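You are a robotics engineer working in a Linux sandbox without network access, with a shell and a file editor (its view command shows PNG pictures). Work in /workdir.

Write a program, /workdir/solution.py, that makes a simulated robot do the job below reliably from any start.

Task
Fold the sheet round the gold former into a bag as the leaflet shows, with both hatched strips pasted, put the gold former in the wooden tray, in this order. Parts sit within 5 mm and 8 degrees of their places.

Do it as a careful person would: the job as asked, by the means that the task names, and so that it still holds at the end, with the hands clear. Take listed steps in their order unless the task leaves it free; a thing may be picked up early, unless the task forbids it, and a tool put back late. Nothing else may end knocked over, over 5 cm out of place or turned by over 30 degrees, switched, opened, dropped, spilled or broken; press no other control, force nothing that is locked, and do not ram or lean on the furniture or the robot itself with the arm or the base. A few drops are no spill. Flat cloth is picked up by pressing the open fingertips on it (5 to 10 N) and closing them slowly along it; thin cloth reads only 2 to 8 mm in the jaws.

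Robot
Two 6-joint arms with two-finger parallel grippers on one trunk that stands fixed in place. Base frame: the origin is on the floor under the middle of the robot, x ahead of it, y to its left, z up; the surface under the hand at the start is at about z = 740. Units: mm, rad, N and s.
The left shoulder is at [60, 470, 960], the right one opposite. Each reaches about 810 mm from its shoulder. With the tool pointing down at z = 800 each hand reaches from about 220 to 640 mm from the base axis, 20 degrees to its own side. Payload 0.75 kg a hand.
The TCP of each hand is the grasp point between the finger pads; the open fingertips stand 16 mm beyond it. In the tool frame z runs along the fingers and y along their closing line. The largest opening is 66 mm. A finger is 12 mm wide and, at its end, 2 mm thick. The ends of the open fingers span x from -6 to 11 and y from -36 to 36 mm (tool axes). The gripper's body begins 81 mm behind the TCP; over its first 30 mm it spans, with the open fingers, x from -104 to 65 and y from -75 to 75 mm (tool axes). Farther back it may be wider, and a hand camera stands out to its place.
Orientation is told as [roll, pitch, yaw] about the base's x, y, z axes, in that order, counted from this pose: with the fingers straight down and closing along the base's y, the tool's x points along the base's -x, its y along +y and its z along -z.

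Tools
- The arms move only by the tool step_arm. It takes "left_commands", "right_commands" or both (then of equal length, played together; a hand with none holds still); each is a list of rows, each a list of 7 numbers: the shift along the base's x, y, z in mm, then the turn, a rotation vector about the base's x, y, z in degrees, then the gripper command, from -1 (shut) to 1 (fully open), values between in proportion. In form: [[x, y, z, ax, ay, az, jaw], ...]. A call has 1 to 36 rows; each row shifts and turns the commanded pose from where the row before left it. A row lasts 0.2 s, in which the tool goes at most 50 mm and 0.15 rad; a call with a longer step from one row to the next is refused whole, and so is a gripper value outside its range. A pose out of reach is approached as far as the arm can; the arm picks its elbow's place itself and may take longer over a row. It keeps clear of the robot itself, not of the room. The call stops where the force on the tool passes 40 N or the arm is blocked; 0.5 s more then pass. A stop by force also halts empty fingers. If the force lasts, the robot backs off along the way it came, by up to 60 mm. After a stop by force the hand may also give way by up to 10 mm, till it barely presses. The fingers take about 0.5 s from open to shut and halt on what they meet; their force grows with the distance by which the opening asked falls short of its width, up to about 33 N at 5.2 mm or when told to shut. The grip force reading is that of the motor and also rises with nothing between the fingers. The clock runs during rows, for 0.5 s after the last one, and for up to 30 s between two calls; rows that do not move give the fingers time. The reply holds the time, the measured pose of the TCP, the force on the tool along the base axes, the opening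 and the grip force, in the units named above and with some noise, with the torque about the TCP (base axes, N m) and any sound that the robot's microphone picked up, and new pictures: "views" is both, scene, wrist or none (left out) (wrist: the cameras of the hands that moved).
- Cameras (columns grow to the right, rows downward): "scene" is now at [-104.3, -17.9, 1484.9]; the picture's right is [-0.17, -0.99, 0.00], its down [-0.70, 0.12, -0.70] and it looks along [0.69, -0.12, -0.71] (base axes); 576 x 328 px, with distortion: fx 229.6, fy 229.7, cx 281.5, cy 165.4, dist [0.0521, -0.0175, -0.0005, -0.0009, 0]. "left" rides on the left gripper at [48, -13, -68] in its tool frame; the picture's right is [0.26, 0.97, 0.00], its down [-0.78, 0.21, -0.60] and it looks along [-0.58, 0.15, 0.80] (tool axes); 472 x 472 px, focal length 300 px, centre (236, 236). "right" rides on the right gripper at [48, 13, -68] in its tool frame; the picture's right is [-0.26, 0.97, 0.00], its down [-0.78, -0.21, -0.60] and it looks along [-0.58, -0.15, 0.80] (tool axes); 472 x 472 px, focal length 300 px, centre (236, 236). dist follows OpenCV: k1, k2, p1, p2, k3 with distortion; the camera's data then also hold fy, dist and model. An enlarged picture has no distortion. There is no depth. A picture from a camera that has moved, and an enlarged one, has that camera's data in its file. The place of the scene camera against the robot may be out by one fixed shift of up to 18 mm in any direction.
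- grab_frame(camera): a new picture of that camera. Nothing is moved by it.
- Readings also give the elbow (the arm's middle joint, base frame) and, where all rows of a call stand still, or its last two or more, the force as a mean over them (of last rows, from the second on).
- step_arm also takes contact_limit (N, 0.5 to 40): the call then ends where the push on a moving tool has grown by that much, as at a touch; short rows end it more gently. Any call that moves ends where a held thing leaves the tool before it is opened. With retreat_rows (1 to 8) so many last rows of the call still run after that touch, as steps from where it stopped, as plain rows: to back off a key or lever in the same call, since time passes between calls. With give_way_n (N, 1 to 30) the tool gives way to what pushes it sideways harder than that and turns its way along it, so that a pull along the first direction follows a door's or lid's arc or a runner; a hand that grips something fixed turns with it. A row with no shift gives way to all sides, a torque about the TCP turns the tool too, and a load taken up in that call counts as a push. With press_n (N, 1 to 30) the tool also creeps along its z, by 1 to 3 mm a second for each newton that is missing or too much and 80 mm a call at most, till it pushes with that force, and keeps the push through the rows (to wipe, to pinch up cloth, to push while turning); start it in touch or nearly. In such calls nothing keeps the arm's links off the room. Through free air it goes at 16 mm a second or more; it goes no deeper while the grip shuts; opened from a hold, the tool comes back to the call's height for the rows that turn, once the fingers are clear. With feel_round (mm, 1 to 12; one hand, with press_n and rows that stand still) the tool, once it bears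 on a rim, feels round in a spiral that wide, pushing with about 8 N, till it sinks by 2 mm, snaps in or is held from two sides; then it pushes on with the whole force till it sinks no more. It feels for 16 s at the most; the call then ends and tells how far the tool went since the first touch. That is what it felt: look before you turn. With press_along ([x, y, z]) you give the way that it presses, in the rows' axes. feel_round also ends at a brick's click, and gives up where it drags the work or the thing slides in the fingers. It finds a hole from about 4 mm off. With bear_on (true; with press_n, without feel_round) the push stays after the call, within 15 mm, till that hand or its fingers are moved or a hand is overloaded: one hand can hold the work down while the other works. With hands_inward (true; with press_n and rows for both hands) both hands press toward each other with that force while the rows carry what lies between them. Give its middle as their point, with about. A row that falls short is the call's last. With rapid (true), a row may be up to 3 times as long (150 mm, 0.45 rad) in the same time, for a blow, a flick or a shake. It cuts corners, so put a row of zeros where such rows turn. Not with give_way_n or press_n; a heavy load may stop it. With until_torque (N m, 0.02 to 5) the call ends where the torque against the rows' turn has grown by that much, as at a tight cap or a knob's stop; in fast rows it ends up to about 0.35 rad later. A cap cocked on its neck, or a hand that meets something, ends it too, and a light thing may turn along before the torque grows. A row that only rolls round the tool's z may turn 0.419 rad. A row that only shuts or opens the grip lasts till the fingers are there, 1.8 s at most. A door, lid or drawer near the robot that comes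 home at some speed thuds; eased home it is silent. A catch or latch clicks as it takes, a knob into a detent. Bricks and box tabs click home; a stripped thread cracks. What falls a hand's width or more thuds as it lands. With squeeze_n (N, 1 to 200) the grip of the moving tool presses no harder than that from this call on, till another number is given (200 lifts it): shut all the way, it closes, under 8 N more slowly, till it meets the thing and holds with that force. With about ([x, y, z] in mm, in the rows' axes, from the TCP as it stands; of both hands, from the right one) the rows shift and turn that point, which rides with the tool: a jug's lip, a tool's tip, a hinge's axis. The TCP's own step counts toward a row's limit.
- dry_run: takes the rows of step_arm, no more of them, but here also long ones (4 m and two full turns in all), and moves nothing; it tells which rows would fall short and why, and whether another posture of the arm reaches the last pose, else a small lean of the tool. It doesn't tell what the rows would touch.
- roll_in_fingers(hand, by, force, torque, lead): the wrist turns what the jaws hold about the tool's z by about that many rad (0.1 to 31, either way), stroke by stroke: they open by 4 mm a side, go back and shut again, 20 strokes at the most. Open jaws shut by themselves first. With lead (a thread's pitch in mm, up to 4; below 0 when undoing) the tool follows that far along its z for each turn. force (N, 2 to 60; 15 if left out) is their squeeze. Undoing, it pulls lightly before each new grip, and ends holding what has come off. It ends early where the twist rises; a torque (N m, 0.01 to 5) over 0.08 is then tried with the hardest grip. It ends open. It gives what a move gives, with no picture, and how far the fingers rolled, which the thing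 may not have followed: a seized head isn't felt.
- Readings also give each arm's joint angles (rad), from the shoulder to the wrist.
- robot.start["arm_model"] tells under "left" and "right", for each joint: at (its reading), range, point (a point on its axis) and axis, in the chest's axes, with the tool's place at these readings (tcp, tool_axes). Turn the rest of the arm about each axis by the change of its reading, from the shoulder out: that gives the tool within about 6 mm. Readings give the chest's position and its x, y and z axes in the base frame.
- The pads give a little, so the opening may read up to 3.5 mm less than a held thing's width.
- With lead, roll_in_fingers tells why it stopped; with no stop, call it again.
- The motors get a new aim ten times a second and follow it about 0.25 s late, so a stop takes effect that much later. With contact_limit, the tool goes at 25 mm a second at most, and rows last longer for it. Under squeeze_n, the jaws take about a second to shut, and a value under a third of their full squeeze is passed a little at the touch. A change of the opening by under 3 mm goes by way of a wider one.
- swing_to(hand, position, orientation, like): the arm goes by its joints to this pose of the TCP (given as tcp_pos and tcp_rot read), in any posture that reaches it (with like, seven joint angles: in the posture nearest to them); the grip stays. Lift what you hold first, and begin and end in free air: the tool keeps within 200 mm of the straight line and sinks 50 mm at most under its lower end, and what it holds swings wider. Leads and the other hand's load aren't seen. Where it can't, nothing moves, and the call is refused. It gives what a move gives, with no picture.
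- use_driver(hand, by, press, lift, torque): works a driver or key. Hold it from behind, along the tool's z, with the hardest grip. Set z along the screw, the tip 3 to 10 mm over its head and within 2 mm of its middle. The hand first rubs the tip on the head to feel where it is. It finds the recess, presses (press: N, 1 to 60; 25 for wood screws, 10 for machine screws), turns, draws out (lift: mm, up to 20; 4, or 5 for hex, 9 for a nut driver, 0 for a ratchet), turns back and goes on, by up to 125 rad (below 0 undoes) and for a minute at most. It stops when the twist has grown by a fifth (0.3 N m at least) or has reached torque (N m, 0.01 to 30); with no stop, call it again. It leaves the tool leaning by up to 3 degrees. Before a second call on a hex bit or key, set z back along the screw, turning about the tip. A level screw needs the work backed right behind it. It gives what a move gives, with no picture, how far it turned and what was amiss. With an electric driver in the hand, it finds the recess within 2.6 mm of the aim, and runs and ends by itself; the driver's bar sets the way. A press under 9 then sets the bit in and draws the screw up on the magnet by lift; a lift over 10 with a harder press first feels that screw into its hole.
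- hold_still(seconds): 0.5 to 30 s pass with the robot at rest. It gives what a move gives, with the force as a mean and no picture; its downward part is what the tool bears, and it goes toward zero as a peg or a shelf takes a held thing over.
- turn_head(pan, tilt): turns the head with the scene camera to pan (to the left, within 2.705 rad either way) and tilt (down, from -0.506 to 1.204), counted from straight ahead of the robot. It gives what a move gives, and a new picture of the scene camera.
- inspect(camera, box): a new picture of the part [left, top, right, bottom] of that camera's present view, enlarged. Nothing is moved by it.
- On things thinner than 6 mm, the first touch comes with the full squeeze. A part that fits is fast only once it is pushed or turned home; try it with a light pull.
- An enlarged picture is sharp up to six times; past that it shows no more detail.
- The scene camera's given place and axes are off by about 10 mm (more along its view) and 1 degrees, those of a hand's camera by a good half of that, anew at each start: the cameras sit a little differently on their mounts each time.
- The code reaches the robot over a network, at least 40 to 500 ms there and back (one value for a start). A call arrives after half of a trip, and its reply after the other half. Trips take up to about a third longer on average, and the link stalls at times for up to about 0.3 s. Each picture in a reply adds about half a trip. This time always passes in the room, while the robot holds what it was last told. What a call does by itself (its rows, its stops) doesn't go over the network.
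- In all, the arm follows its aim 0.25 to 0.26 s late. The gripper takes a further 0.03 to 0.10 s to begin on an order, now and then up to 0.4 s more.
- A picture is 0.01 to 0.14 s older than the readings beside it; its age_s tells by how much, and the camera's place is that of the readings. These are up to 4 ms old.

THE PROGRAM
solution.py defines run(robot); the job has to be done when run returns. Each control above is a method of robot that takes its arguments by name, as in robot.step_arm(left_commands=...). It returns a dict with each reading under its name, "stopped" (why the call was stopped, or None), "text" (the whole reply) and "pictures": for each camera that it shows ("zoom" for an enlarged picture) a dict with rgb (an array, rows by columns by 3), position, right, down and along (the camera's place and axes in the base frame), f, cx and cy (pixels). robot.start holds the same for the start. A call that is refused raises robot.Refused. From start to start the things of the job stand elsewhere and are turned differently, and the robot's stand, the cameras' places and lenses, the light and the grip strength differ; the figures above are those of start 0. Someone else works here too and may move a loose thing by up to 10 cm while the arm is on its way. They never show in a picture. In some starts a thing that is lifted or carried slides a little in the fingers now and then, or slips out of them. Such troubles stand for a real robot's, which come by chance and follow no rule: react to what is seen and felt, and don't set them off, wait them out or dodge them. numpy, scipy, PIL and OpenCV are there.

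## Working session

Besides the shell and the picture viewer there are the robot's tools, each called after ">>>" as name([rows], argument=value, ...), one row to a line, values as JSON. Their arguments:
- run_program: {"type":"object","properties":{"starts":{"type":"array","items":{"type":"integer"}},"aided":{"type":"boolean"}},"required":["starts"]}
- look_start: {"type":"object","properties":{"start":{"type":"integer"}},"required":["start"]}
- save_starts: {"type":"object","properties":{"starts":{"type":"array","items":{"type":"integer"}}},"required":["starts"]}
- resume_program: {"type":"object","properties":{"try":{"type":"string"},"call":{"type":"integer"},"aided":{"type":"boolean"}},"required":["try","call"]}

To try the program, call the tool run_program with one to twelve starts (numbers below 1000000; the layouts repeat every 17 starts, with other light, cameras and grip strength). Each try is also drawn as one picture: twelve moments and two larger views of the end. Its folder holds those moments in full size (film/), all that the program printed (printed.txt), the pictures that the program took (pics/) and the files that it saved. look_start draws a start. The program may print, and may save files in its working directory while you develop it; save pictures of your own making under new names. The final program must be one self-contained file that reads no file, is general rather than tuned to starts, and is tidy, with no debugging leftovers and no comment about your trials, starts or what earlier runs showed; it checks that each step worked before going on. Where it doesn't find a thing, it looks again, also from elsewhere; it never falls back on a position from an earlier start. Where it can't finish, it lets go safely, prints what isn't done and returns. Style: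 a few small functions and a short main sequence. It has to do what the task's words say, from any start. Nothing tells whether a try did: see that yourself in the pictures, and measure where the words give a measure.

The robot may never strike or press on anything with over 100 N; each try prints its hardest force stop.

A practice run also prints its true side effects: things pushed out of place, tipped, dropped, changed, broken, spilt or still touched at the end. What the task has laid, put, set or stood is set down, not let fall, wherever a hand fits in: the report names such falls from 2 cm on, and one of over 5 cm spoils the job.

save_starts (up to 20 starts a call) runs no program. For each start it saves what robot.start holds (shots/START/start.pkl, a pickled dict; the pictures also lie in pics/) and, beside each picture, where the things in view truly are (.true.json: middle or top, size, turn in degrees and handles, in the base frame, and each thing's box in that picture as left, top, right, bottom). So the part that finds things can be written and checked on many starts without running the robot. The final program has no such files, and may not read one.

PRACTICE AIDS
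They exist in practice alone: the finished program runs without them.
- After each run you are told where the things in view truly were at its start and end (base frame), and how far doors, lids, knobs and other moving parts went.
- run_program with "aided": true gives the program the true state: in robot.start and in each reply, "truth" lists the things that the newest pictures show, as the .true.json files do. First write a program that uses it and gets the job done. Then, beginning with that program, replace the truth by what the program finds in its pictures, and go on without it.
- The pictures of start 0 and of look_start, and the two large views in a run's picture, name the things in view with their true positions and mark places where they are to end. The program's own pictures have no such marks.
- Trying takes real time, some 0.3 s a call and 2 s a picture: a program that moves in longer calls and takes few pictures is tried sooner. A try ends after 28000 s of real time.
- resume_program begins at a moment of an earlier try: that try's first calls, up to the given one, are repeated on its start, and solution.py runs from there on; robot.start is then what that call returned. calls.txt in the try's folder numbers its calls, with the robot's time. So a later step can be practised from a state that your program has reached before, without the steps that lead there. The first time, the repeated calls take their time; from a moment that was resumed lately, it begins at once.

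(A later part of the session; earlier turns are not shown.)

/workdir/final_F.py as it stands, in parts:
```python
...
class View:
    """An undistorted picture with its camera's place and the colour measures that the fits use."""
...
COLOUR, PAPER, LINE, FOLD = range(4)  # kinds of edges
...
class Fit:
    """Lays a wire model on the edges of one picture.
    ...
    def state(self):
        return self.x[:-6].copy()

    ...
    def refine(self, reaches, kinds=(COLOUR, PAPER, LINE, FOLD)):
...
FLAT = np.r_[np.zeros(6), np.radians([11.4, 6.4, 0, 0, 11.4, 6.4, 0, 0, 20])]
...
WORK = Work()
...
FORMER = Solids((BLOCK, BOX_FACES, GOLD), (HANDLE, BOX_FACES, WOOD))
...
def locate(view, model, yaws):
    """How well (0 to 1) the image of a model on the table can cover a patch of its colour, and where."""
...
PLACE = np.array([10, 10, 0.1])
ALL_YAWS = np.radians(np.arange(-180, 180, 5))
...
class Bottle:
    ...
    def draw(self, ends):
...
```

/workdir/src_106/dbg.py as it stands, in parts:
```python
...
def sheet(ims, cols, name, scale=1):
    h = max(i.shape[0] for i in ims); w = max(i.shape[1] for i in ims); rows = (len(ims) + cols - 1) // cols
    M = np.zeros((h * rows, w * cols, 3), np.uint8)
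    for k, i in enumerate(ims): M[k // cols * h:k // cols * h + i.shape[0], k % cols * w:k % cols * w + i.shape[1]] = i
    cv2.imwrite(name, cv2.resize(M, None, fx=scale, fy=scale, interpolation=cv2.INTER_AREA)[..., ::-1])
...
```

```bash
cd /workdir; cat mont.py; ls runs/107_start254/pics | grep -v json | head -30 | tr '\n' ' '; echo; ls runs/107_start259/pics | grep -v json | tr '\n' ' '; python - <<'X'
import cv2,glob,numpy as np
def m(fs,cols,name,s=300):
    ims=[]
    for f in fs:
        im=cv2.imread(f); h,w=im.shape[:2]; im=cv2.resize(im,(s,s*h//w),interpolation=cv2.INTER_AREA); o=np.zeros((s,s,3),np.uint8); o[:im.shape[0]]=im[:s]; cv2.putText(o,f.split('/')[-1][:8],(3,15),0,.5,(0,0,255),1); ims.append(o)
    while len(ims)%cols: ims.append(0*ims[0])
    cv2.imwrite(name,np.vstack([np.hstack(ims[i:i+cols]) for i in range(0,len(ims),cols)]))
m(sorted(glob.glob('runs/107_start254/pics/*.png'))[8:20],4,'m.png',330)
m([f for f in sorted(glob.glob('runs/107_start259/pics/*left.png'))][16:46],6,'m2.png',270)
X
cat src/vision.py src/survey.py
```

```text
import sys
from PIL import Image, ImageDraw
# usage: mont.py out cols scale files...
out=sys.argv[1]; cols=int(sys.argv[2]); sc=float(sys.argv[3]); fs=sys.argv[4:]
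ims=[Image.open(f).convert('RGB') for f in fs]
ims=[i.resize((int(i.width*sc),int(i.height*sc)),Image.LANCZOS) for i in ims]
w=max(i.width for i in ims);h=max(i.height for i in ims)
rows=(len(ims)+cols-1)//cols
M=Image.new('RGB',(w*cols,h*rows))
for k,i in enumerate(ims):
    ImageDraw.Draw(i).text((3,3),'/'.join(fs[k].split('/')[-3:]).replace('pics/','').replace('.png',''),fill=(255,0,0))
    M.paste(i,((k%cols)*w,(k//cols)*h))
M.save(out)
000_left.png 000_right.png 000_scene.png 003_scene.png 004_zoom.png 005_zoom.png 006_zoom.png 007_zoom.png 008_zoom.png 009_zoom.png 010_zoom.png 011_zoom.png 012_zoom.png 013_zoom.png 016_left.png 020_left.png 022_zoom.png 023_left.png 025_left.png 026_left.png 028_left.png 030_left.png 032_left.png 034_left.png 036_left.png 038_left.png 040_left.png 041_left.png 043_left.png 049_zoom.png 
000_left.png 000_right.png 000_scene.png 003_scene.png 004_zoom.png 005_zoom.png 006_zoom.png 007_zoom.png 008_zoom.png 009_zoom.png 010_left.png 012_left.png 013_left.png 015_left.png 016_left.png 018_left.png 020_left.png 022_left.png 024_left.png 026_left.png 027_left.png 029_left.png 033_zoom.png 034_zoom.png 035_zoom.png 036_right.png 038_right.png 040_right.png 041_right.png 043_right.png 045_right.png 046_right.png 050_zoom.png 053_zoom.png 054_zoom.png 055_zoom.png 056_zoom.png 057_zoom.png 058_zoom.png 061_zoom.png 067_zoom.png 068_zoom.png 069_zoom.png 070_zoom.png 071_zoom.png 073_left.png 077_left.png 079_left.png 082_left.png 083_zoom.png 086_left.png 091_left.png 094_left.png 095_zoom.png 096_left.png 099_left.png 102_left.png 104_left.png 107_left.png 109_left.png 111_left.png 119_zoom.png 125_zoom.png 133_zoom.png 146_zoom.png 149_zoom.png 150_zoom.png 151_zoom.png 152_zoom.png 156_zoom.png 162_zoom.png 163_zoom.png 164_zoom.png 166_zoom.png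 172_zoom.png 173_zoom.png 174_zoom.png 176_zoom.png 182_zoom.png 183_zoom.png 184_zoom.png 186_zoom.png 200_left.png 209_left.png 219_left.png 226_left.png 235_left.png 242_left.png 249_zoom.png 250_zoom.png 251_zoom.png 252_zoom.png 254_zoom.png 259_zoom.png 260_zoom.png 261_zoom.png 264_zoom.png 280_left.png 287_left.png 294_left.png 302_left.png 309_left.png 313_zoom.png 314_zoom.png 316_left.png 319_left.png 321_left.png 323_left.png 324_zoom.png 326_left.png 329_left.png 331_left.png 332_zoom.png 333_left.png 337_left.png 340_left.png 342_left.png 344_left.png 346_left.png 348_left.png 361_left.png 364_zoom.png 387_zoom.png 420_zoom.png 439_zoom.png 458_zoom.png 470_zoom.png 484_zoom.png 498_zoom.png 509_zoom.png 534_zoom.png 535_zoom.png 536_zoom.png 537_zoom.png 538_zoom.png 540_zoom.png 546_zoom.png 567_zoom.png 572_zoom.png 573_zoom.png 574_zoom.png 575_zoom.png 577_zoom.png 582_zoom.png 584_zoom.png 586_zoom.png 588_zoom.png 590_zoom.png 593_zoom.png 595_zoom.png 597_zoom.png 599_zoom.png 601_zoom.png 603_zoom.png 605_zoom.png 606_zoom.png 611_zoom.png 

# ---------------------------------------------------------------- pictures

def pale_colour(image):
    """The usual colour of table and paper in a picture. Overexposed pixels tell of its brightness only."""
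    top, low = image.max(2), image.min(2)
    pale = (top - low < 0.35 * top) & (top > 0.45 * np.percentile(top, 95))
    sound = pale & (top < 250)
    if sound.sum() < 200:
        return np.full(3, max(np.percentile(top, 70), 150))
    return np.median(image[sound], axis=0) * np.median(low[pale]) / np.median(low[sound])


class View:
    """An undistorted picture with its camera's place and the colour measures that the fits use."""

    def __init__(self, picture):
        self.rgb = np.asarray(picture['rgb'])
        self.pos = np.array(picture['position'], float)
        axes = np.array([picture['right'], picture['down'], picture['along']], float).T
        self.axes = rot(rotvec(axes))
        self.f, self.centre = float(picture['f']), np.array([picture['cx'], picture['cy']]) - 0.5
        im = cv2.GaussianBlur(self.rgb.astype(np.float32), (0, 0), 0.8)
        r, g, b = np.moveaxis(im / pale_colour(im).astype(np.float32), 2, 0)
        self.light = np.log((r + g + b) / 3 + 0.25)
        self.yellow = ((r + g) / 2 - b) / ((r + g) / 2 + 0.08)
        self.tint = (r + g) / 2 - b
        self.hue = (r - g) / np.maximum(r - b, 0.02)
        self.blank = im.min(2) > 250
        self.blue = b - r > 0.35 * (b + 0.08)
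        self.dark = (np.maximum(r, b) < 0.42) & (self.yellow < 0.25)
        self.gold = (self.yellow > 0.33) & (self.hue < 0.38)
        self.wood = (self.yellow > 0.17) & (self.hue > 0.44) & (self.hue < 0.8) & ~self.dark

    def project(self, points, pos=None, axes=None):
        d = (np.asarray(points) - (self.pos if pos is None else pos)) @ (self.axes if axes is None else axes)
        return self.centre + self.f * d[..., :2] / np.maximum(d[..., 2:], 1.0)

    def ray(self, pixel):
        d = (np.asarray(pixel, float) - self.centre) / self.f
        return np.concatenate([d, np.ones(d.shape[:-1] + (1,))], -1) @ self.axes.T

    def on_level(self, pixel, z):
        d = self.ray(pixel)
        return self.pos + d * (z - self.pos[2]) / d[..., 2:]

    def inside(self, pixel, margin=2):
        h, w = self.light.shape
        return ((pixel > margin) & (pixel < [w - 1 - margin, h - 1 - margin])).all(-1)

    def sample(self, image, pixel):
        pixel = np.atleast_2d(np.asarray(pixel, np.float32))
        grid = np.clip(pixel.reshape(pixel.shape[0], -1, 2), -9, 9999)
        out = cv2.remap(image.astype(np.float32), grid, None, cv2.INTER_LINEAR, borderMode=cv2.BORDER_REPLICATE)
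        return out.reshape(pixel.shape[:-1])


WHITE, GOLD, WOOD = range(3)
COLOUR, PAPER, LINE, FOLD = range(4)  # kinds of edges


def find_edges(view, pixel, normal, kind, reach):
    """For each model point, up to three offsets along its normal at which the picture has an edge of its kind.

    Also tells at which of the points an edge could show at all, being neither behind a hand nor overexposed.
    """
    steps = np.arange(-reach - 4, reach + 5)
    grid = pixel[:, None] + steps[None, :, None] * normal[:, None]
    light, tint = view.sample(view.light, grid), view.sample(view.tint, grid)
    blocked = (view.sample(view.dark, grid) > 0.5) | ~view.inside(grid, 0)

    def at(a, k):
        return a[:, 4 + k:a.shape[1] - 4 + k]
    dims = (at(light, -1) - at(light, 1) + at(light, -2) - at(light, 2)) / 2
    pales = (at(tint, -1) - at(tint, 1) + at(tint, -2) - at(tint, 2)) / 2
    ridge = np.minimum(at(light, -2) + at(light, -3), at(light, 2) + at(light, 3)) / 2 - at(light, 0)
    score = np.choose(kind[:, None], [pales / 0.07, np.maximum(dims - pales, -0.6 * dims) / 0.035,
                                      ridge / 0.025, np.abs(dims) / 0.04])
    covered = np.any([at(blocked, k) for k in range(-4, 5)], 0)
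    peak = (score[:, 1:-1] > score[:, :-2]) & (score[:, 1:-1] >= score[:, 2:]) & ~covered[:, 1:-1]
    height = np.where(peak, score[:, 1:-1], 0)
    best = np.argsort(-height, 1)[:, :3]
    a, b, c = (np.take_along_axis(score, best + k, 1) for k in range(3))
    offset = best + 1 - reach + np.clip(0.5 * (a - c) / np.minimum(a - 2 * b + c, -1e-6), -0.5, 0.5)
    height = np.take_along_axis(height, best, 1)
    offset[(height < 1) | (height < 0.4 * height[:, :1])] = np.nan
    outshone = (view.sample(view.blank, grid[:, reach + 2:reach + 7]) > 0.5).all(1) & (kind != COLOUR)
    return offset, ~covered[:, reach] & ~outshone


def hidden(points, eye, polygons):
    """Which points lie behind one of the flat convex polygons, seen from the eye."""
    ray = points - eye
    length = np.linalg.norm(ray, axis=1)
    out = np.zeros(len(points), bool)
    for p in polygons:
        n = np.cross(p[1] - p[0], p[2] - p[1])
        t = ((p[0] - eye) @ n) / (ray @ n + 1e-9)
        inward = np.cross(n, np.roll(p, -1, 0) - p)
        within = ((eye + t[:, None] * ray) @ inward.T > (p * inward).sum(1)).all(1)
        out |= within & (t > 0) & ((1 - t) * length > 0.6)
    return out


def fill(image, pixels, value):
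    return cv2.fillConvexPoly(image, cv2.convexHull(np.round(pixels).astype(np.int32)), value)


def silhouette(view, body):
    return fill(np.zeros(view.light.shape, np.uint8), view.project(body), 1) > 0


def paint(view, model, state, *camera):
    """The colours that a model would show in a view."""
    image = np.zeros(view.light.shape, np.uint8)
    for body, colour in model.layers(model.corners(state), view.pos):
        fill(image, view.project(body, *camera), colour)
    return image


class Fit:
    """Lays a wire model on the edges of one picture.

    The unknowns are the model's state and six numbers that correct the camera (turn about a pivot, shift).
    spread is their prior standard deviation; a zero keeps one fixed.
    """

    def __init__(self, view, model, state, spread, turn=0.0, shift=0.0, pivot=None):
        self.view, self.model = view, model
        self.prior = np.r_[state, np.zeros(6)]
        self.x = self.prior.copy()
        self.spread = np.r_[np.broadcast_to(spread, len(state)), [turn] * 3, [shift] * 3]
        self.free = np.flatnonzero(self.spread)
        self.pivot = view.pos if pivot is None else pivot
        self.share, self.count = 0.0, 0
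        self.information = np.zeros((len(self.x), len(self.x)))

    @property
    def state(self):
        return self.x[:-6].copy()

    def camera(self, x=None):
        x = self.x if x is None else x
        r = rot(x[-6:-3])
        return self.pivot + r @ (self.view.pos - self.pivot) + x[-3:], r @ self.view.axes

    def samples(self, kinds):
        """Points along the visible edges, as weights on the model's corners, with pixel, outward normal and kind."""
        view, (pos, axes) = self.view, self.camera()
        corners = self.model.corners(self.state)
        weights, ahead, middle, kind = [], [], [], []
        for i, j, k, inner in self.model.edges(corners, pos):
            if k in kinds:
                size = view.f / max(np.linalg.norm((corners[i] + corners[j]) / 2 - pos), 80)
                n = int(np.clip(np.linalg.norm(corners[j] - corners[i]) * size / 6, 1, 40))
                w = np.zeros((n, len(corners)))
                w[:, j] = (np.arange(n) + 0.7) / (n + 0.4)
                w[:, i] = 1 - w[:, j]
                weights.append(w)
                ahead += [unit(corners[j] - corners[i])] * n
                middle += [inner] * n
                kind += [k] * n
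        weights = np.vstack(weights)
        points = weights @ corners
        pixel = view.project(points, pos, axes)
        normal = (view.project(points + ahead, pos, axes) - pixel)[:, ::-1] * [1, -1]
        normal /= np.linalg.norm(normal, axis=1, keepdims=True) + 1e-9
        inward = view.project(0.98 * points + 0.02 * np.array(middle), pos, axes) - pixel
        normal *= np.where((normal * inward).sum(1) > 0, -1, 1)[:, None]
        seen = view.inside(pixel) & ((points - pos) @ axes[:, 2] > 25)
        seen &= ~hidden(points, pos, self.model.faces(corners))
        return weights[seen], pixel[seen], normal[seen], np.array(kind)[seen]

    def centre_on(self, mask, bodies, reach):
        """Shifts the camera so that the image of these convex bodies covers the mask best."""
        view, (pos, axes) = self.view, self.camera()
        shape = np.zeros(np.array(mask.shape) // 4 + 2 * (reach // 4), np.float32)
        for body in bodies:
            fill(shape, view.project(body, pos, axes) / 4 + reach // 4, 1.0)
        votes = np.where(mask, 1, np.where(view.dark, 0, -1)).astype(np.float32)
        votes = cv2.resize(votes, (mask.shape[1] // 4, mask.shape[0] // 4), interpolation=cv2.INTER_AREA)
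        score = cv2.matchTemplate(shape, votes, cv2.TM_CCORR)
        offsets = np.abs(np.arange(len(score)) - reach // 4)
        best = cv2.minMaxLoc(score - 0.2 * (offsets + offsets[:, None]))[3]
        shift = 4 * (np.array(best) - reach // 4)
        depth = (np.vstack(bodies).mean(0) - pos) @ axes[:, 2]
        self.x[-3:] += axes[:, :2] @ shift * depth / view.f
        return self

    def refine(self, reaches, kinds=(COLOUR, PAPER, LINE, FOLD)):
        for reach in reaches:
            weights, pixel, normal, kind = self.samples(kinds)
            if len(pixel) < 6:
                self.share, self.count = 0.0, 0
                break
            offsets, clear = find_edges(self.view, pixel, normal, kind, reach)

            def moved(x):
                now = self.view.project(weights @ self.model.corners(x[:-6]), *self.camera(x))
                return ((now - pixel) * normal).sum(1)
            steps = np.diag(self.spread)[self.free]
            slope = np.array([moved(self.x + 0.01 * s) * 100 for s in steps]).reshape(len(steps), len(pixel)).T
            pull = (self.prior - self.x)[self.free] / self.spread[self.free]
            d = np.zeros(len(steps))
            for scale in np.geomspace(reach, max(1.0, reach / 5), 6):
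                miss = np.nan_to_num(offsets - (slope @ d)[:, None], nan=1e3)
                miss = miss[np.arange(len(miss)), np.abs(miss).argmin(1)]
                w = 1 / (1 + (miss / scale) ** 2) ** 2 / (4 + scale ** 2)
                normal_matrix = slope.T @ (slope * w[:, None])
                d += np.linalg.solve(normal_matrix + np.eye(len(d)), slope.T @ (w * miss) + pull - d)
            self.x += d @ steps
            self.count = int((np.abs(miss) < self.model.SLACK).sum())
            self.share = self.count / max(clear.sum(), 1)
            self.information[np.ix_(self.free, self.free)] = normal_matrix / np.outer(*[self.spread[self.free]] * 2)
        return self

    def scan(self, k, values):
        """The value of one unknown at which the edges that it moves and the gold that it hides fit best."""
        view, support = self.view, []
        votes = np.where(view.dark, 0, np.clip((view.yellow - 0.25) / 0.15, -1, 1))
        for value in values:
            self.x[k] = value
            moving = (self.model.corners(self.state + (np.arange(len(self.state)) == k))
                      != self.model.corners(self.state)).any(1)
            weights, pixel, normal, kind = self.samples((PAPER,))
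            offsets, clear = find_edges(view, pixel, normal, kind, 5)
            hit = np.exp(-0.5 * (np.nan_to_num(offsets, nan=9) / 2) ** 2).max(1)
            gold = paint(view, self.model, self.state, *self.camera()) == GOLD
            support.append((hit - 0.4)[(weights @ moving > 0.25) & clear].sum() + votes[gold].sum() / 40)
        self.x[k] = self.prior[k] = values[np.argmax(support)]
        print('   scan', k, (support - max(support)).round().astype(int))  # DBG
        return self.x[k]


# ---------------------------------------------------------------- the sheet and the former

# State of the work: the sheet's place, the former's place on it, and the nine crease angles.
(X, Y, YAW, FORMER_U, FORMER_V, FORMER_YAW, L_SIDE, L_BACK, L_TUCK, L_POINT,
 R_SIDE, R_BACK, R_TUCK, R_POINT, BOTTOM) = range(15)
FLAT = np.r_[np.zeros(6), np.radians([11.4, 6.4, 0, 0, 11.4, 6.4, 0, 0, 20])]
BOX_FACES = [(0, 1, 3, 2), (4, 6, 7, 5), (0, 4, 5, 1), (2, 3, 7, 6), (0, 2, 6, 4), (1, 5, 7, 3)]


def box(us, vs, zs):
    return np.array([[u, v, z] for u in us for v in vs for z in zs], float)


def outline(corners, faces, eye):
    """The edges of a convex body that border its image."""
    sides = set()
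    for face in faces:
        p = corners[list(face)]
        if np.cross(p[1] - p[0], p[2] - p[1]) @ (eye - p[0]) > 0:
            sides ^= {tuple(sorted(e)) for e in zip(face, face[1:] + face[:1])}
    return sides


BLOCK, HANDLE = box((-77.3, 92.7), (-49, 49), (1, 49)), box((92.7, 144.7), (-14, 14), (11, 39))


def back_to_front(parts, eye):
    return sorted(parts, key=lambda part: -np.linalg.norm(part[0].mean(0) - eye))


class Work:
    """Wire model of sheet and former. Sheet axes: u toward the handle, v to its left, z up from the table."""
    SLACK = 1.5  # pixels by which an edge may miss and still count

    @staticmethod
    def place(state, points):
        return np.asarray(points, float) @ rz(state[YAW]).T + [state[X], state[Y], TABLE]

    @staticmethod
    def wing(state, sign):
        """Root, outward direction and inner normal of the side flap and of the back flap on one side."""
        k = L_SIDE if sign > 0 else R_SIDE
        root, out = np.array([0, sign * 50.0, 0.5]), []
        for angle in (state[k], state[k] + state[k + 1]):
            along = np.array([0, sign * np.cos(angle), np.sin(angle)])
            out.append((root, along, np.array([0, -sign * np.sin(angle), np.cos(angle)])))
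            root = root + along * (50.0 if sign > 0 else 51.3)
        return out

    @staticmethod
    def bottom(state, a, v=0.0):
        return np.array([-81.4 - a * np.cos(state[BOTTOM]), v, 0.5 + a * np.sin(state[BOTTOM])])

    def corners(self, state):
        former = np.vstack([BLOCK, HANDLE]) @ rz(state[FORMER_YAW]).T + [state[FORMER_U], state[FORMER_V], 0]
        p = [[-81.4, -50, 0.5], [81.5, -50, 0.5], [81.5, 50, 0.5], [-81.4, 50, 0.5]]
        p += [self.bottom(state, a, v) for a, v in ((0, 49), (48, 32), (48, -32), (0, -49))]
        for sign, k in ((1, L_TUCK), (-1, R_TUCK)):
            (r1, a1, n1), (r2, a2, n2) = self.wing(state, sign)
            p += [r1 - 78.6 * U, r2 - 78.6 * U, r2 + 81.5 * U, r1 + 81.5 * U]
            p += [r2 - 77 * U, r2 + 61.3 * a2 - 77 * U, r2 + 61.3 * a2 + 81.5 * U, r2 + 81.5 * U]
            d = 30 * (n1 * np.sin(state[k]) - U * np.cos(state[k])) - 78.6 * U
            p += [r1 + 1.5 * a1 - 78.6 * U, r1 + 13 * a1 + d, r2 - 13 * a1 + d, r2 - 1.5 * a1 - 78.6 * U]
            d = 34 * (n2 * np.sin(state[k + 1]) - U * np.cos(state[k + 1])) - 80 * U
            p += [r2 + a2 - 80 * U, r2 + 18.5 * a2 + d, r2 + 48.5 * a2 + d, r2 + 49 * a2 - 80 * U]
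        p += [r2 + b * a2 + a * U + 0.5 * n2 for a, b in ((-70.5, 42.5), (-70.5, 58.8), (76, 58.8), (76, 42.5))]
        p += [self.bottom(state, a, v) + 0.5 * Z for a, v in ((22.3, 30.2), (40.3, 30.2), (40.3, -30.2), (22.3, -30.2))]
        return self.place(state, np.vstack([former, p]))

    def faces(self, corners):
        solids = [corners[k + np.array(f)] for k in (0, 8) for f in BOX_FACES]
        return solids + list(corners[16:56].reshape(-1, 4, 3))

    @staticmethod
    def panels(corners, eye):
        """Middle and inner normal of each panel, and how squarely its inner side faces the eye."""
        panels = corners[16:].reshape(-1, 4, 3)
        middle = panels.mean(1)
        normal = np.cross(panels[:, 1] - panels[:, 0], panels[:, 2] - panels[:, 1])
        normal *= (np.array([1, 1, -1, -1, -1, -1, 1, 1, 1, 1, 1, 1]) / np.linalg.norm(normal, axis=1))[:, None]
        return middle, normal, ((eye - middle) * normal).sum(1) / np.linalg.norm(eye - middle, axis=1)

    def layers(self, corners, eye):
        """The convex parts with their colours, from back to front."""
        outer = corners[16:].reshape(-1, 4, 3)[self.panels(corners, eye)[2] < 0]
        return back_to_front([(corners[:8], GOLD), (corners[8:16], WOOD)], eye) + [(panel, WHITE) for panel in outer]

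    def edges(self, corners, eye):
        out = [(i, j, COLOUR, corners[:8].mean(0)) for i, j in outline(corners, BOX_FACES, eye)]
        middle, normal, facing = self.panels(corners, eye)
        for k, cut in enumerate(((), (0, 1, 2)) + ((2,), (1, 2), (0, 1, 2), (0, 1, 2)) * 2):
            out += [(16 + 4 * k + e, 17 + 4 * k + e, PAPER, middle[k]) for e in cut]
        for k, parent in ((1, 0), (3, 2), (4, 2), (5, 3), (7, 6), (8, 6), (9, 7)):
            if facing[k] * facing[parent] < 0:
                kind = PAPER
            else:
                kind = LINE if normal[k] @ normal[parent] > 0.9 else FOLD
            out.append((16 + 4 * k, 19 + 4 * k, kind, middle[k]))
        for k in (10, 11):
            if facing[k] > 0.3:
                out += [(16 + 4 * k + e, 16 + 4 * k + (e + 1) % 4, LINE, middle[k]) for e in range(4)]
        return out


WORK = Work()


class Solids:
    """Wire model of a thing made of convex bodies (points, faces, colour), to be found by the colour of the first.

    Its state is x, y and yaw; level is the height of its origin.
    """
    SLACK = 2.2

    def __init__(self, *bodies, level=TABLE):
        self.points = np.vstack([body[0] for body in bodies])
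        self.level, self.bodies, self.colour, first = level, [], bodies[0][2], 0
        for points, faces, colour in bodies:
            faces = [tuple(first + k for k in face) for face in faces]
            self.bodies.append((slice(first, first + len(points)), faces, colour))
            first += len(points)

    def corners(self, state):
        return self.points @ rz(state[2]).T + [state[0], state[1], self.level]

    def faces(self, corners):
        return [corners[list(f)] for _, faces, colour in self.bodies if colour != self.colour for f in faces]

    def layers(self, corners, eye):
        return back_to_front([(corners[part], colour) for part, _, colour in self.bodies], eye)

    def edges(self, corners, eye):
        return [(i, j, COLOUR, corners[part].mean(0)) for part, faces, colour in self.bodies if colour == self.colour
                for i, j in outline(corners, faces, eye)]


def cylinder(radius, low, high, colour, n=24):
    a = 2 * np.pi * np.arange(n) / n
    points = np.array([[radius * np.cos(t), radius * np.sin(t), z] for z in (low, high) for t in a])
    walls = [(k, (k + 1) % n, n + (k + 1) % n, n + k) for k in range(n)]
    return points, walls + [tuple(range(n - 1, -1, -1)), tuple(range(n, 2 * n))], colour


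def wrapped_former(mouth=81.5):
    """The former, covered by paper up to the mouth."""
    return Solids((box((mouth, 92.7), (-49, 49), (1, 49)), BOX_FACES, GOLD), (HANDLE, BOX_FACES, WOOD),
                  (box((-80, mouth), (-50, 50), (0, 50)), BOX_FACES, WHITE))


FINGER = np.array([[x[k], y[k], (-30, 16.1)[k]] for x in ((-18, -1.9), (17.6, 8.2))
                   for y in ((37.7, 33.4), (55, 35.2)) for k in (0, 1)])
FINGERS = Solids((FINGER, BOX_FACES, None), (FINGER[[2, 3, 0, 1, 6, 7, 4, 5]] * [1, -1, 1], BOX_FACES, None), level=0)
FORMER = Solids((BLOCK, BOX_FACES, GOLD), (HANDLE, BOX_FACES, WOOD))
TRAY = Solids((box((-144, 144), (-74, 74), (0, 20)), BOX_FACES, WOOD))
HOLDER = Solids(cylinder(40, 0, 7, WOOD), cylinder(29, 7, 74, WOOD), cylinder(19, 74, 144, WHITE))


# ---------------------------------------------------------------- finding things, and tying cameras and arms together

class Eye:
    """The scene camera, turned to the table once. It gives enlarged pictures round a place."""

    def __init__(self, robot):
        self.robot = robot
        self.picture = robot.turn_head(pan=0.2, tilt=0.9)['pictures']['scene']
        self.whole = View(self.picture)
        self.errors = np.zeros(6)

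    def camera(self, _, errors):
        return self.whole.pos + errors[3:], rot(errors[:3]) @ self.whole.axes

    def look(self, place, width):
        whole, (pos, axes) = self.whole, self.camera(None, self.errors)
        n = (whole.project(place, pos, axes) - whole.centre) / whole.f
        k1, k2 = self.picture.get('dist', (0, 0))[:2]
        size = np.array(whole.light.shape[::-1])
        half = size / 2 * np.clip(width * whole.f / ((place - pos) @ axes[:, 2]) / size[0], 1 / 6, 1)
        middle = np.clip(whole.centre + whole.f * n * (1 + k1 * (n @ n) + k2 * (n @ n) ** 2), half, size - half)
        reply = self.robot.inspect(camera='scene', box=[int(k) for k in np.r_[middle - half, middle + half]])
        view = View(reply['pictures']['zoom'])
        view.pos, view.axes = pos, axes
        return view


def locate(view, model, yaws):
    """How well (0 to 1) the image of a model on the table can cover a patch of its colour, and where."""
    mask = (view.gold if model.colour == GOLD else view.wood).astype(np.uint8)
    mask = cv2.morphologyEx(cv2.morphologyEx(mask, cv2.MORPH_OPEN, np.ones((2, 2))), cv2.MORPH_CLOSE, np.ones((3, 3)))
    count, labels, stats, middles = cv2.connectedComponentsWithStats(mask)
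    best = 0.0, np.zeros(3)
    for k in range(1, count):
        target = view.on_level(middles[k], TABLE + 25)[:2]
        if stats[k, cv2.CC_STAT_AREA] < 80 or not (190 < target[0] < 720 and -520 < target[1] < 700):
            continue
        patch = labels == k
        for yaw in yaws:
            trial = np.r_[target, yaw]
            for _ in range(2):
                m = cv2.moments((paint(view, model, trial) == model.colour).astype(np.uint8))
                if m['m00']:
                    trial[:2] += target - view.on_level(np.array([m['m10'], m['m01']]) / m['m00'], TABLE + 25)[:2]
            image = paint(view, model, trial)
            right = np.where(image == model.colour, patch, (image == WOOD) & view.wood)
            score = np.count_nonzero(right) / np.count_nonzero(patch | (image != WHITE))
            if score > best[0]:
                best = score, trial
    return best


class Survey:
    """Finds the errors of arms and cameras from sightings of the work, which lies still at each of its stations."""
    ARM = np.r_[0.03, 0.03, 0.03, 0.045, 0.05, 0.08, 0.0015, [0.008] * 3, [7.0] * 3, 0.006, 0.006, 4, 6, 2]
    EYE = np.r_[[0.015] * 3, [12.0] * 3]
    NOISE = np.r_[[0.0015] * 3, [0.3] * 3]

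    def __init__(self, rig, eye):
        self.parts = {rig.left: np.arange(18), rig.right: np.arange(18, 36), eye: np.arange(36, 42)}
        self.spread = np.r_[self.ARM, self.ARM, self.EYE]
        self.prior, self.x = np.zeros(42), np.zeros(42)
        self.sightings = []
        self.solve()

    @property
    def station(self):
        return self.x[-3:].copy()

    def new_station(self, state, spread):
        self.prior, self.x = np.r_[self.prior, state[:3]], np.r_[self.x, state[:3]]
        self.spread = np.r_[self.spread, spread]

    def add(self, carrier, q, fit):
        """Takes in a fit of the work, or of the fingers, that had only the camera free."""
        doubt = np.linalg.inv(fit.information[-6:, -6:] + 1e-6 * np.eye(6)) + np.diag(self.NOISE ** 2)
        weight = np.linalg.cholesky(np.linalg.inv(doubt)).T
        used = np.r_[self.parts[carrier], np.arange(-3, 0) + len(self.x)]
        state = fit.state if fit.model is WORK else None
        self.sightings.append((used, partial(self.miss, carrier, q, state, *fit.camera(), fit.pivot, weight)))
        self.solve()

    @staticmethod
    def miss(carrier, q, state, pos, axes, pivot, weight, x):
        p, r = carrier.camera(q, x[:-3])
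        if state is not None:
            turn = rz(state[YAW] - x[-1])
            p, r = turn @ (p - [x[-3], x[-2], 0]) + [state[X], state[Y], 0], turn @ r
        turn = axes @ r.T
        return weight @ np.r_[rotvec(turn), pos + turn @ (pivot - p) - pivot]

    def solve(self):
        for _ in range(2):
            matrix, pull = np.eye(len(self.x)), (self.prior - self.x) / self.spread
            for used, miss in self.sightings:
                m = miss(self.x[used])
                slope = np.array([miss(self.x[used] + s) - m for s in np.diag(1e-3 * self.spread[used])]) * 1e3
                trust = 1 / (1 + m @ m / 20)
                matrix[np.ix_(used, used)] += trust * slope @ slope.T
                pull[used] -= trust * slope @ m
            self.x += np.linalg.solve(matrix, pull) * self.spread
        for carrier, used in self.parts.items():
            carrier.errors = self.x[used]


def sight_work(view, state, turn, shift, pivot=None):
    """Fits the camera to the work at a known state, from a rough start if need be."""
    fits = [Fit(view, WORK, state, 0, turn, shift, pivot).refine((16, 8), (COLOUR,)).refine((8, 5, 3))]
    for reaches in ((12, 6), (40, 20, 10)):
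        if fits[-1].share < 0.8:
            fit = Fit(view, WORK, state, 0, turn, shift, pivot).centre_on(view.gold, [WORK.corners(state)[:8]], 80)
            fits.append(fit.refine(reaches, (COLOUR,)).refine((12, 6, 4, 3)))
    return max(fits, key=lambda f: f.share)


def sight_fingers(arm, pictures):
    """Fits the hand camera to the open fingers, which stay sharp in the mean of several pictures."""
    view = View(dict(pictures[0], rgb=np.mean([p['rgb'] for p in pictures], 0).astype(np.uint8)))
    view.pos, view.axes = arm.camera(None, arm.errors)
    view.tint, view.dark = -0.7 * np.exp(view.light), np.zeros_like(view.dark)
    fits = [Fit(view, FINGERS, np.zeros(3), 0, 0.004, 6, np.zeros(3)).refine(reaches)
            for reaches in ((45, 20, 10, 5), (16, 8, 5))]
    return max(fits, key=lambda f: f.count)
```

View /workdir/m.png

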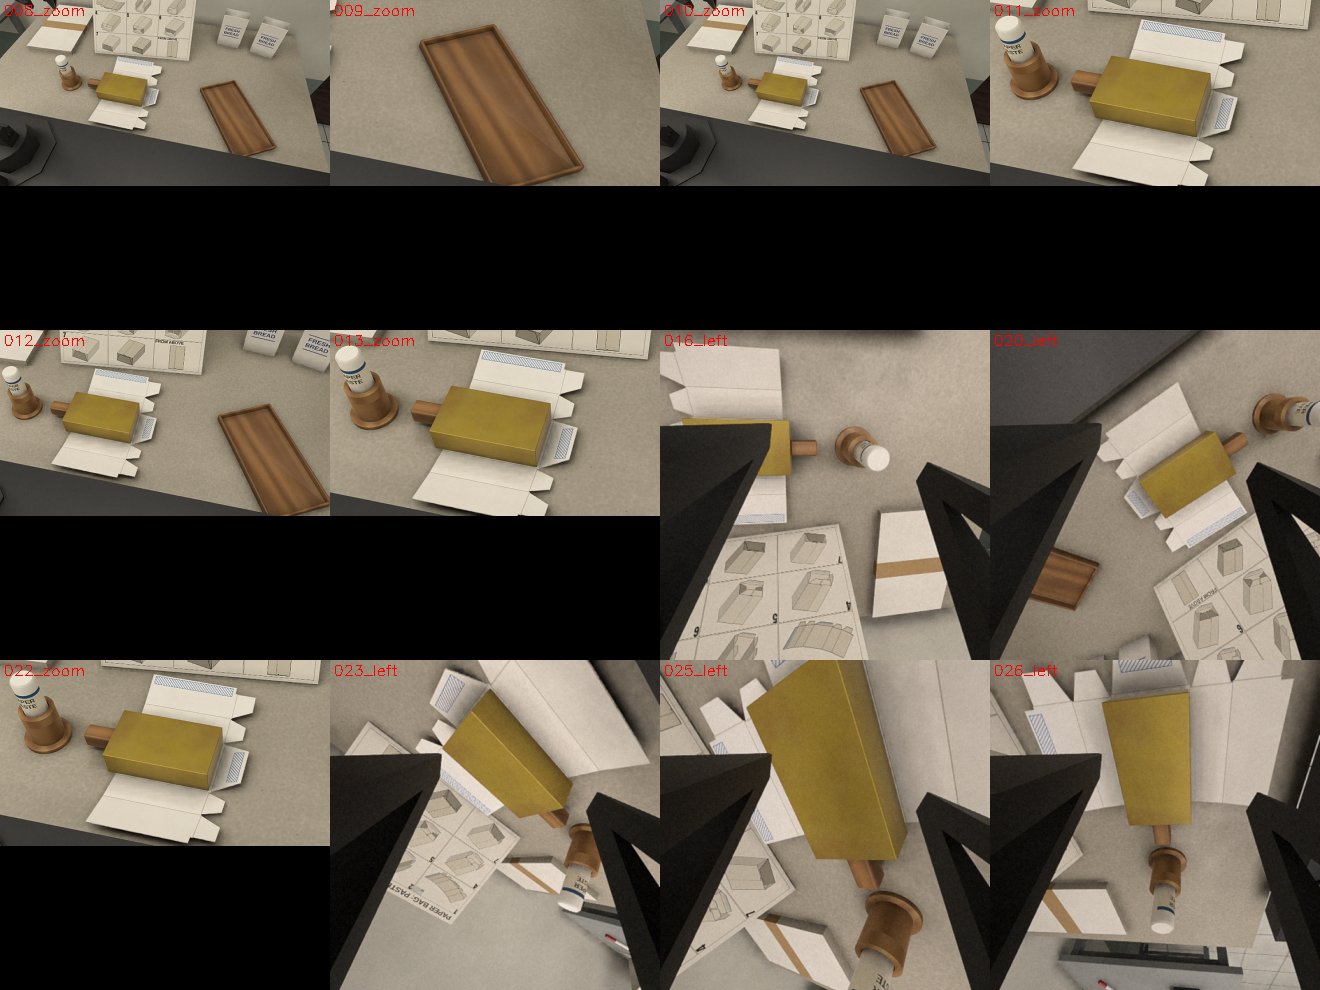

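View /workdir/m2.png

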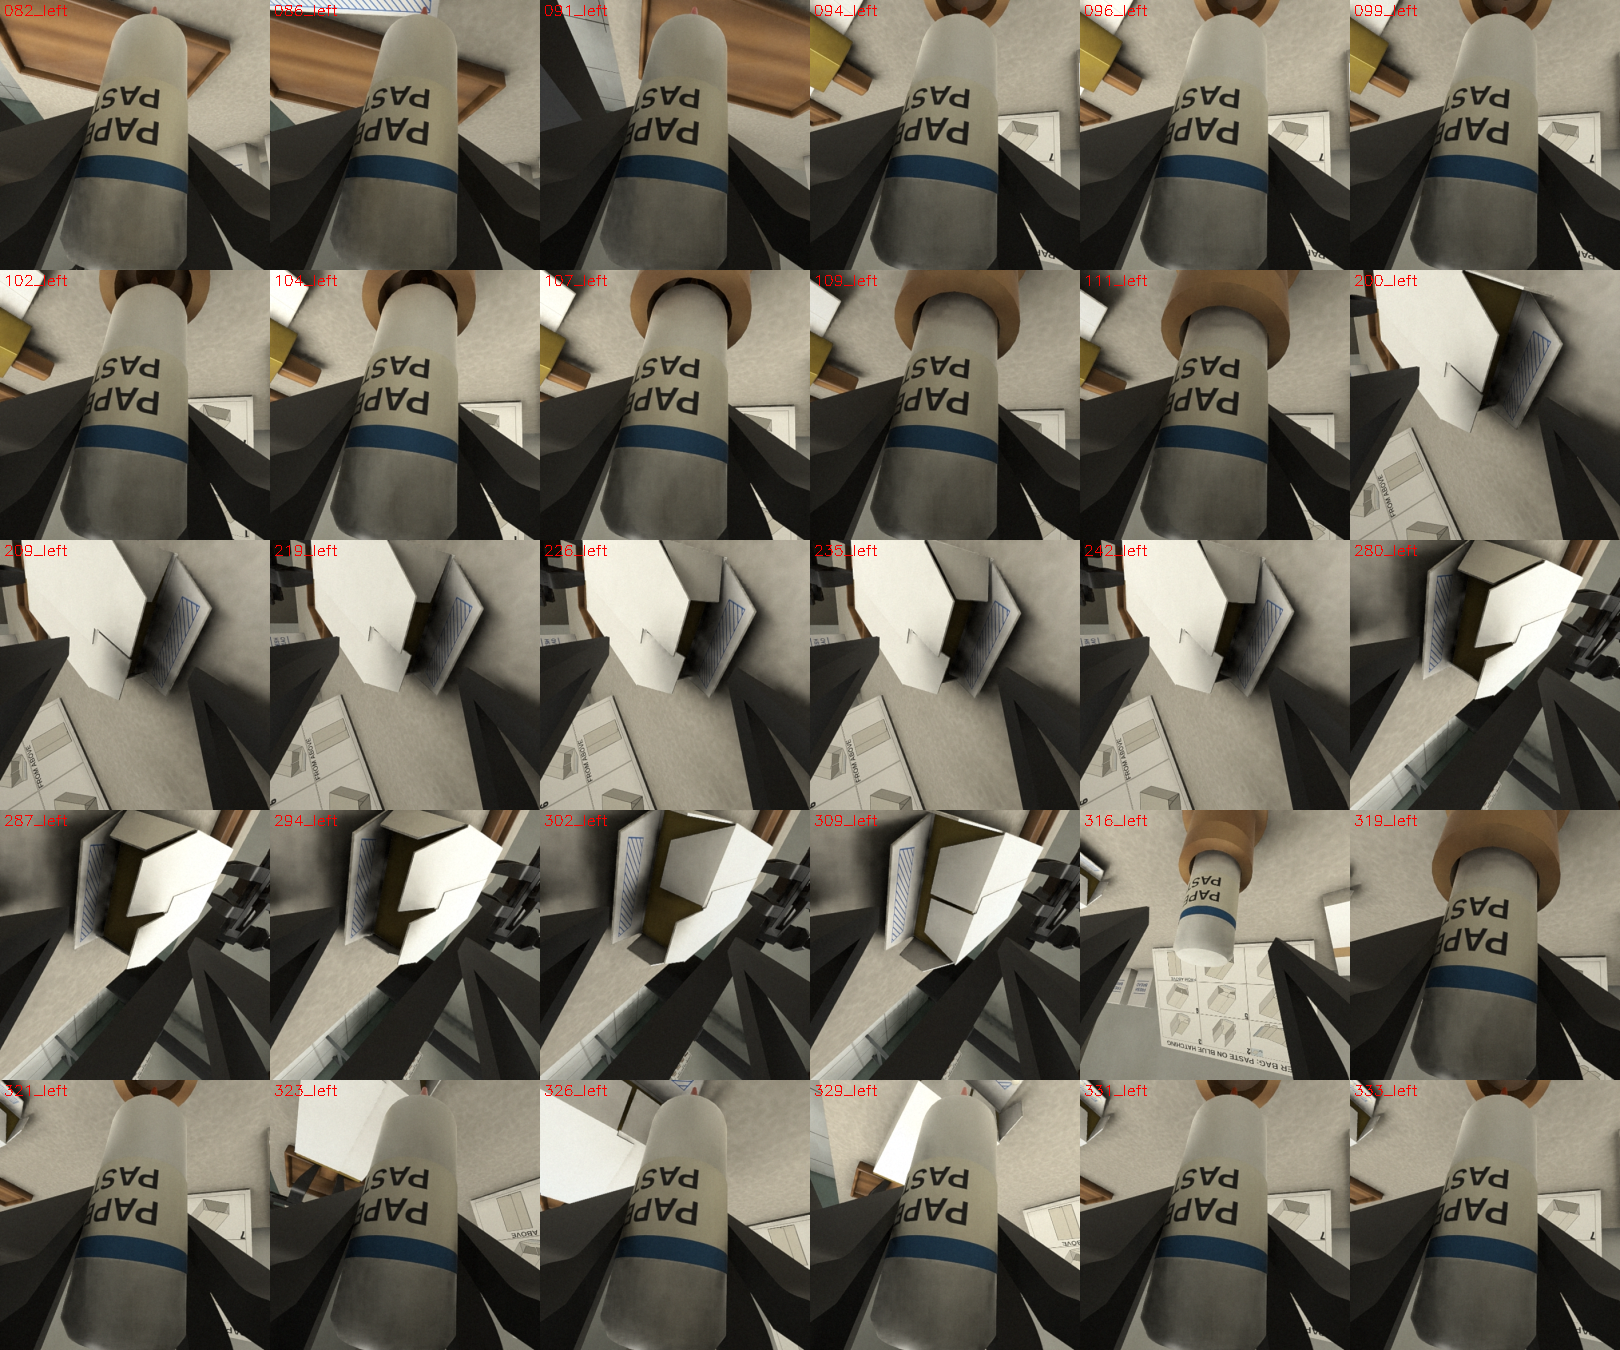

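```bash
cd /workdir && cat lib.py | head -20; cat > t9.py <<'X'
import glob,json
for f in 'base arm vision survey room bench push bottle tube end main dbg'.split(): exec(compile(''.join(l if '# DBG' not in l else '\n' for l in open(f'src/{f}.py')),f'src/{f}.py','exec'))
print=builtins.print
def load(p):
    d=json.load(open(p[:-4]+'.json')); d=d.get('camera',d) if isinstance(d.get('camera'),dict) else d; d['rgb']=cv2.imread(p)[...,::-1]; return View(d)
if __name__=='__main__':
  ims=[]
  for n,c in (('010','011'),('012','013')):
    v=load(f'runs/107_start254/pics/{n}_zoom.png'); w=load(f'runs/107_start254/pics/{c}_zoom.png')
    s,g=locate(v,FORMER,ALL_YAWS); print(s,g*[1,1,57.3], locate(v,FORMER,[g[2]+np.pi]))
    fit=Fit(w,WORK,np.r_[g,FLAT[3:]],np.r_[PLACE,np.zeros(12)]).refine((16,8),(COLOUR,)).refine((10,5,3)); print(fit.share,fit.state[:3]*[1,1,57.3])
    im=v.rgb.copy(); im[v.gold]=(255,255,0); im[v.wood]=(255,0,0); ims+=[im,draw(fit)]
  sheet(ims,2,'m.png')
X
python t9.py; python mont.py m2.png 4 0.85 runs/107_start259/pics/{200,209,219,242,280,294,302,309}_left.png runs/107_start259/pics/{184,186,252,314}_zoom.png
```

```text
import time,sys,json,glob
for f in 'base arm vision survey room bench push bottle tube end main dbg'.split(): exec(open(f'/workdir/src/{f}.py').read())
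class Fk: start={}; Refused=0
def pic(p):
    p=p.replace('.png',''); d=json.load(open(p+'.json')); d['rgb']=cv2.imread(p+'.png')[...,::-1].copy(); return d
def load(p,b=None,bend=1):
    if p.endswith('npz'):
        d=dict(np.load(p)); v=View(d); v.state=d['state']; return v
    v=View(pic(p))
    if b is None: return v
    if 'zoom' in p: v.pos,v.axes=b.eye.camera(None,b.eye.errors); return v
    A=b.left if 'left' in p else b.right; r=v.axes@A.mount[1].T; q=inverse(A.side,v.pos-r@A.mount[0],r,bend); v.pos,v.axes=A.camera(q,A.errors); return v
def masks(v):
    o=v.rgb.copy(); o[v.gold]=255,255,0; o[v.wood]=255,0,0; o[v.dark]=0,0,120; return o
0.9373184898354308 [381.3 254.6  90. ] (np.float64(0.8477696483360868), array([380.9, 268.4,   4.7]))
0.3187066974595843 [381.1 255.8  89.1]
0.9545006030040566 [381.9 255.8  90. ] (np.float64(0.8586886650953504), array([381.3, 269.5,   4.7]))
0.3187066974595843 [381.  255.8  89.1]
```

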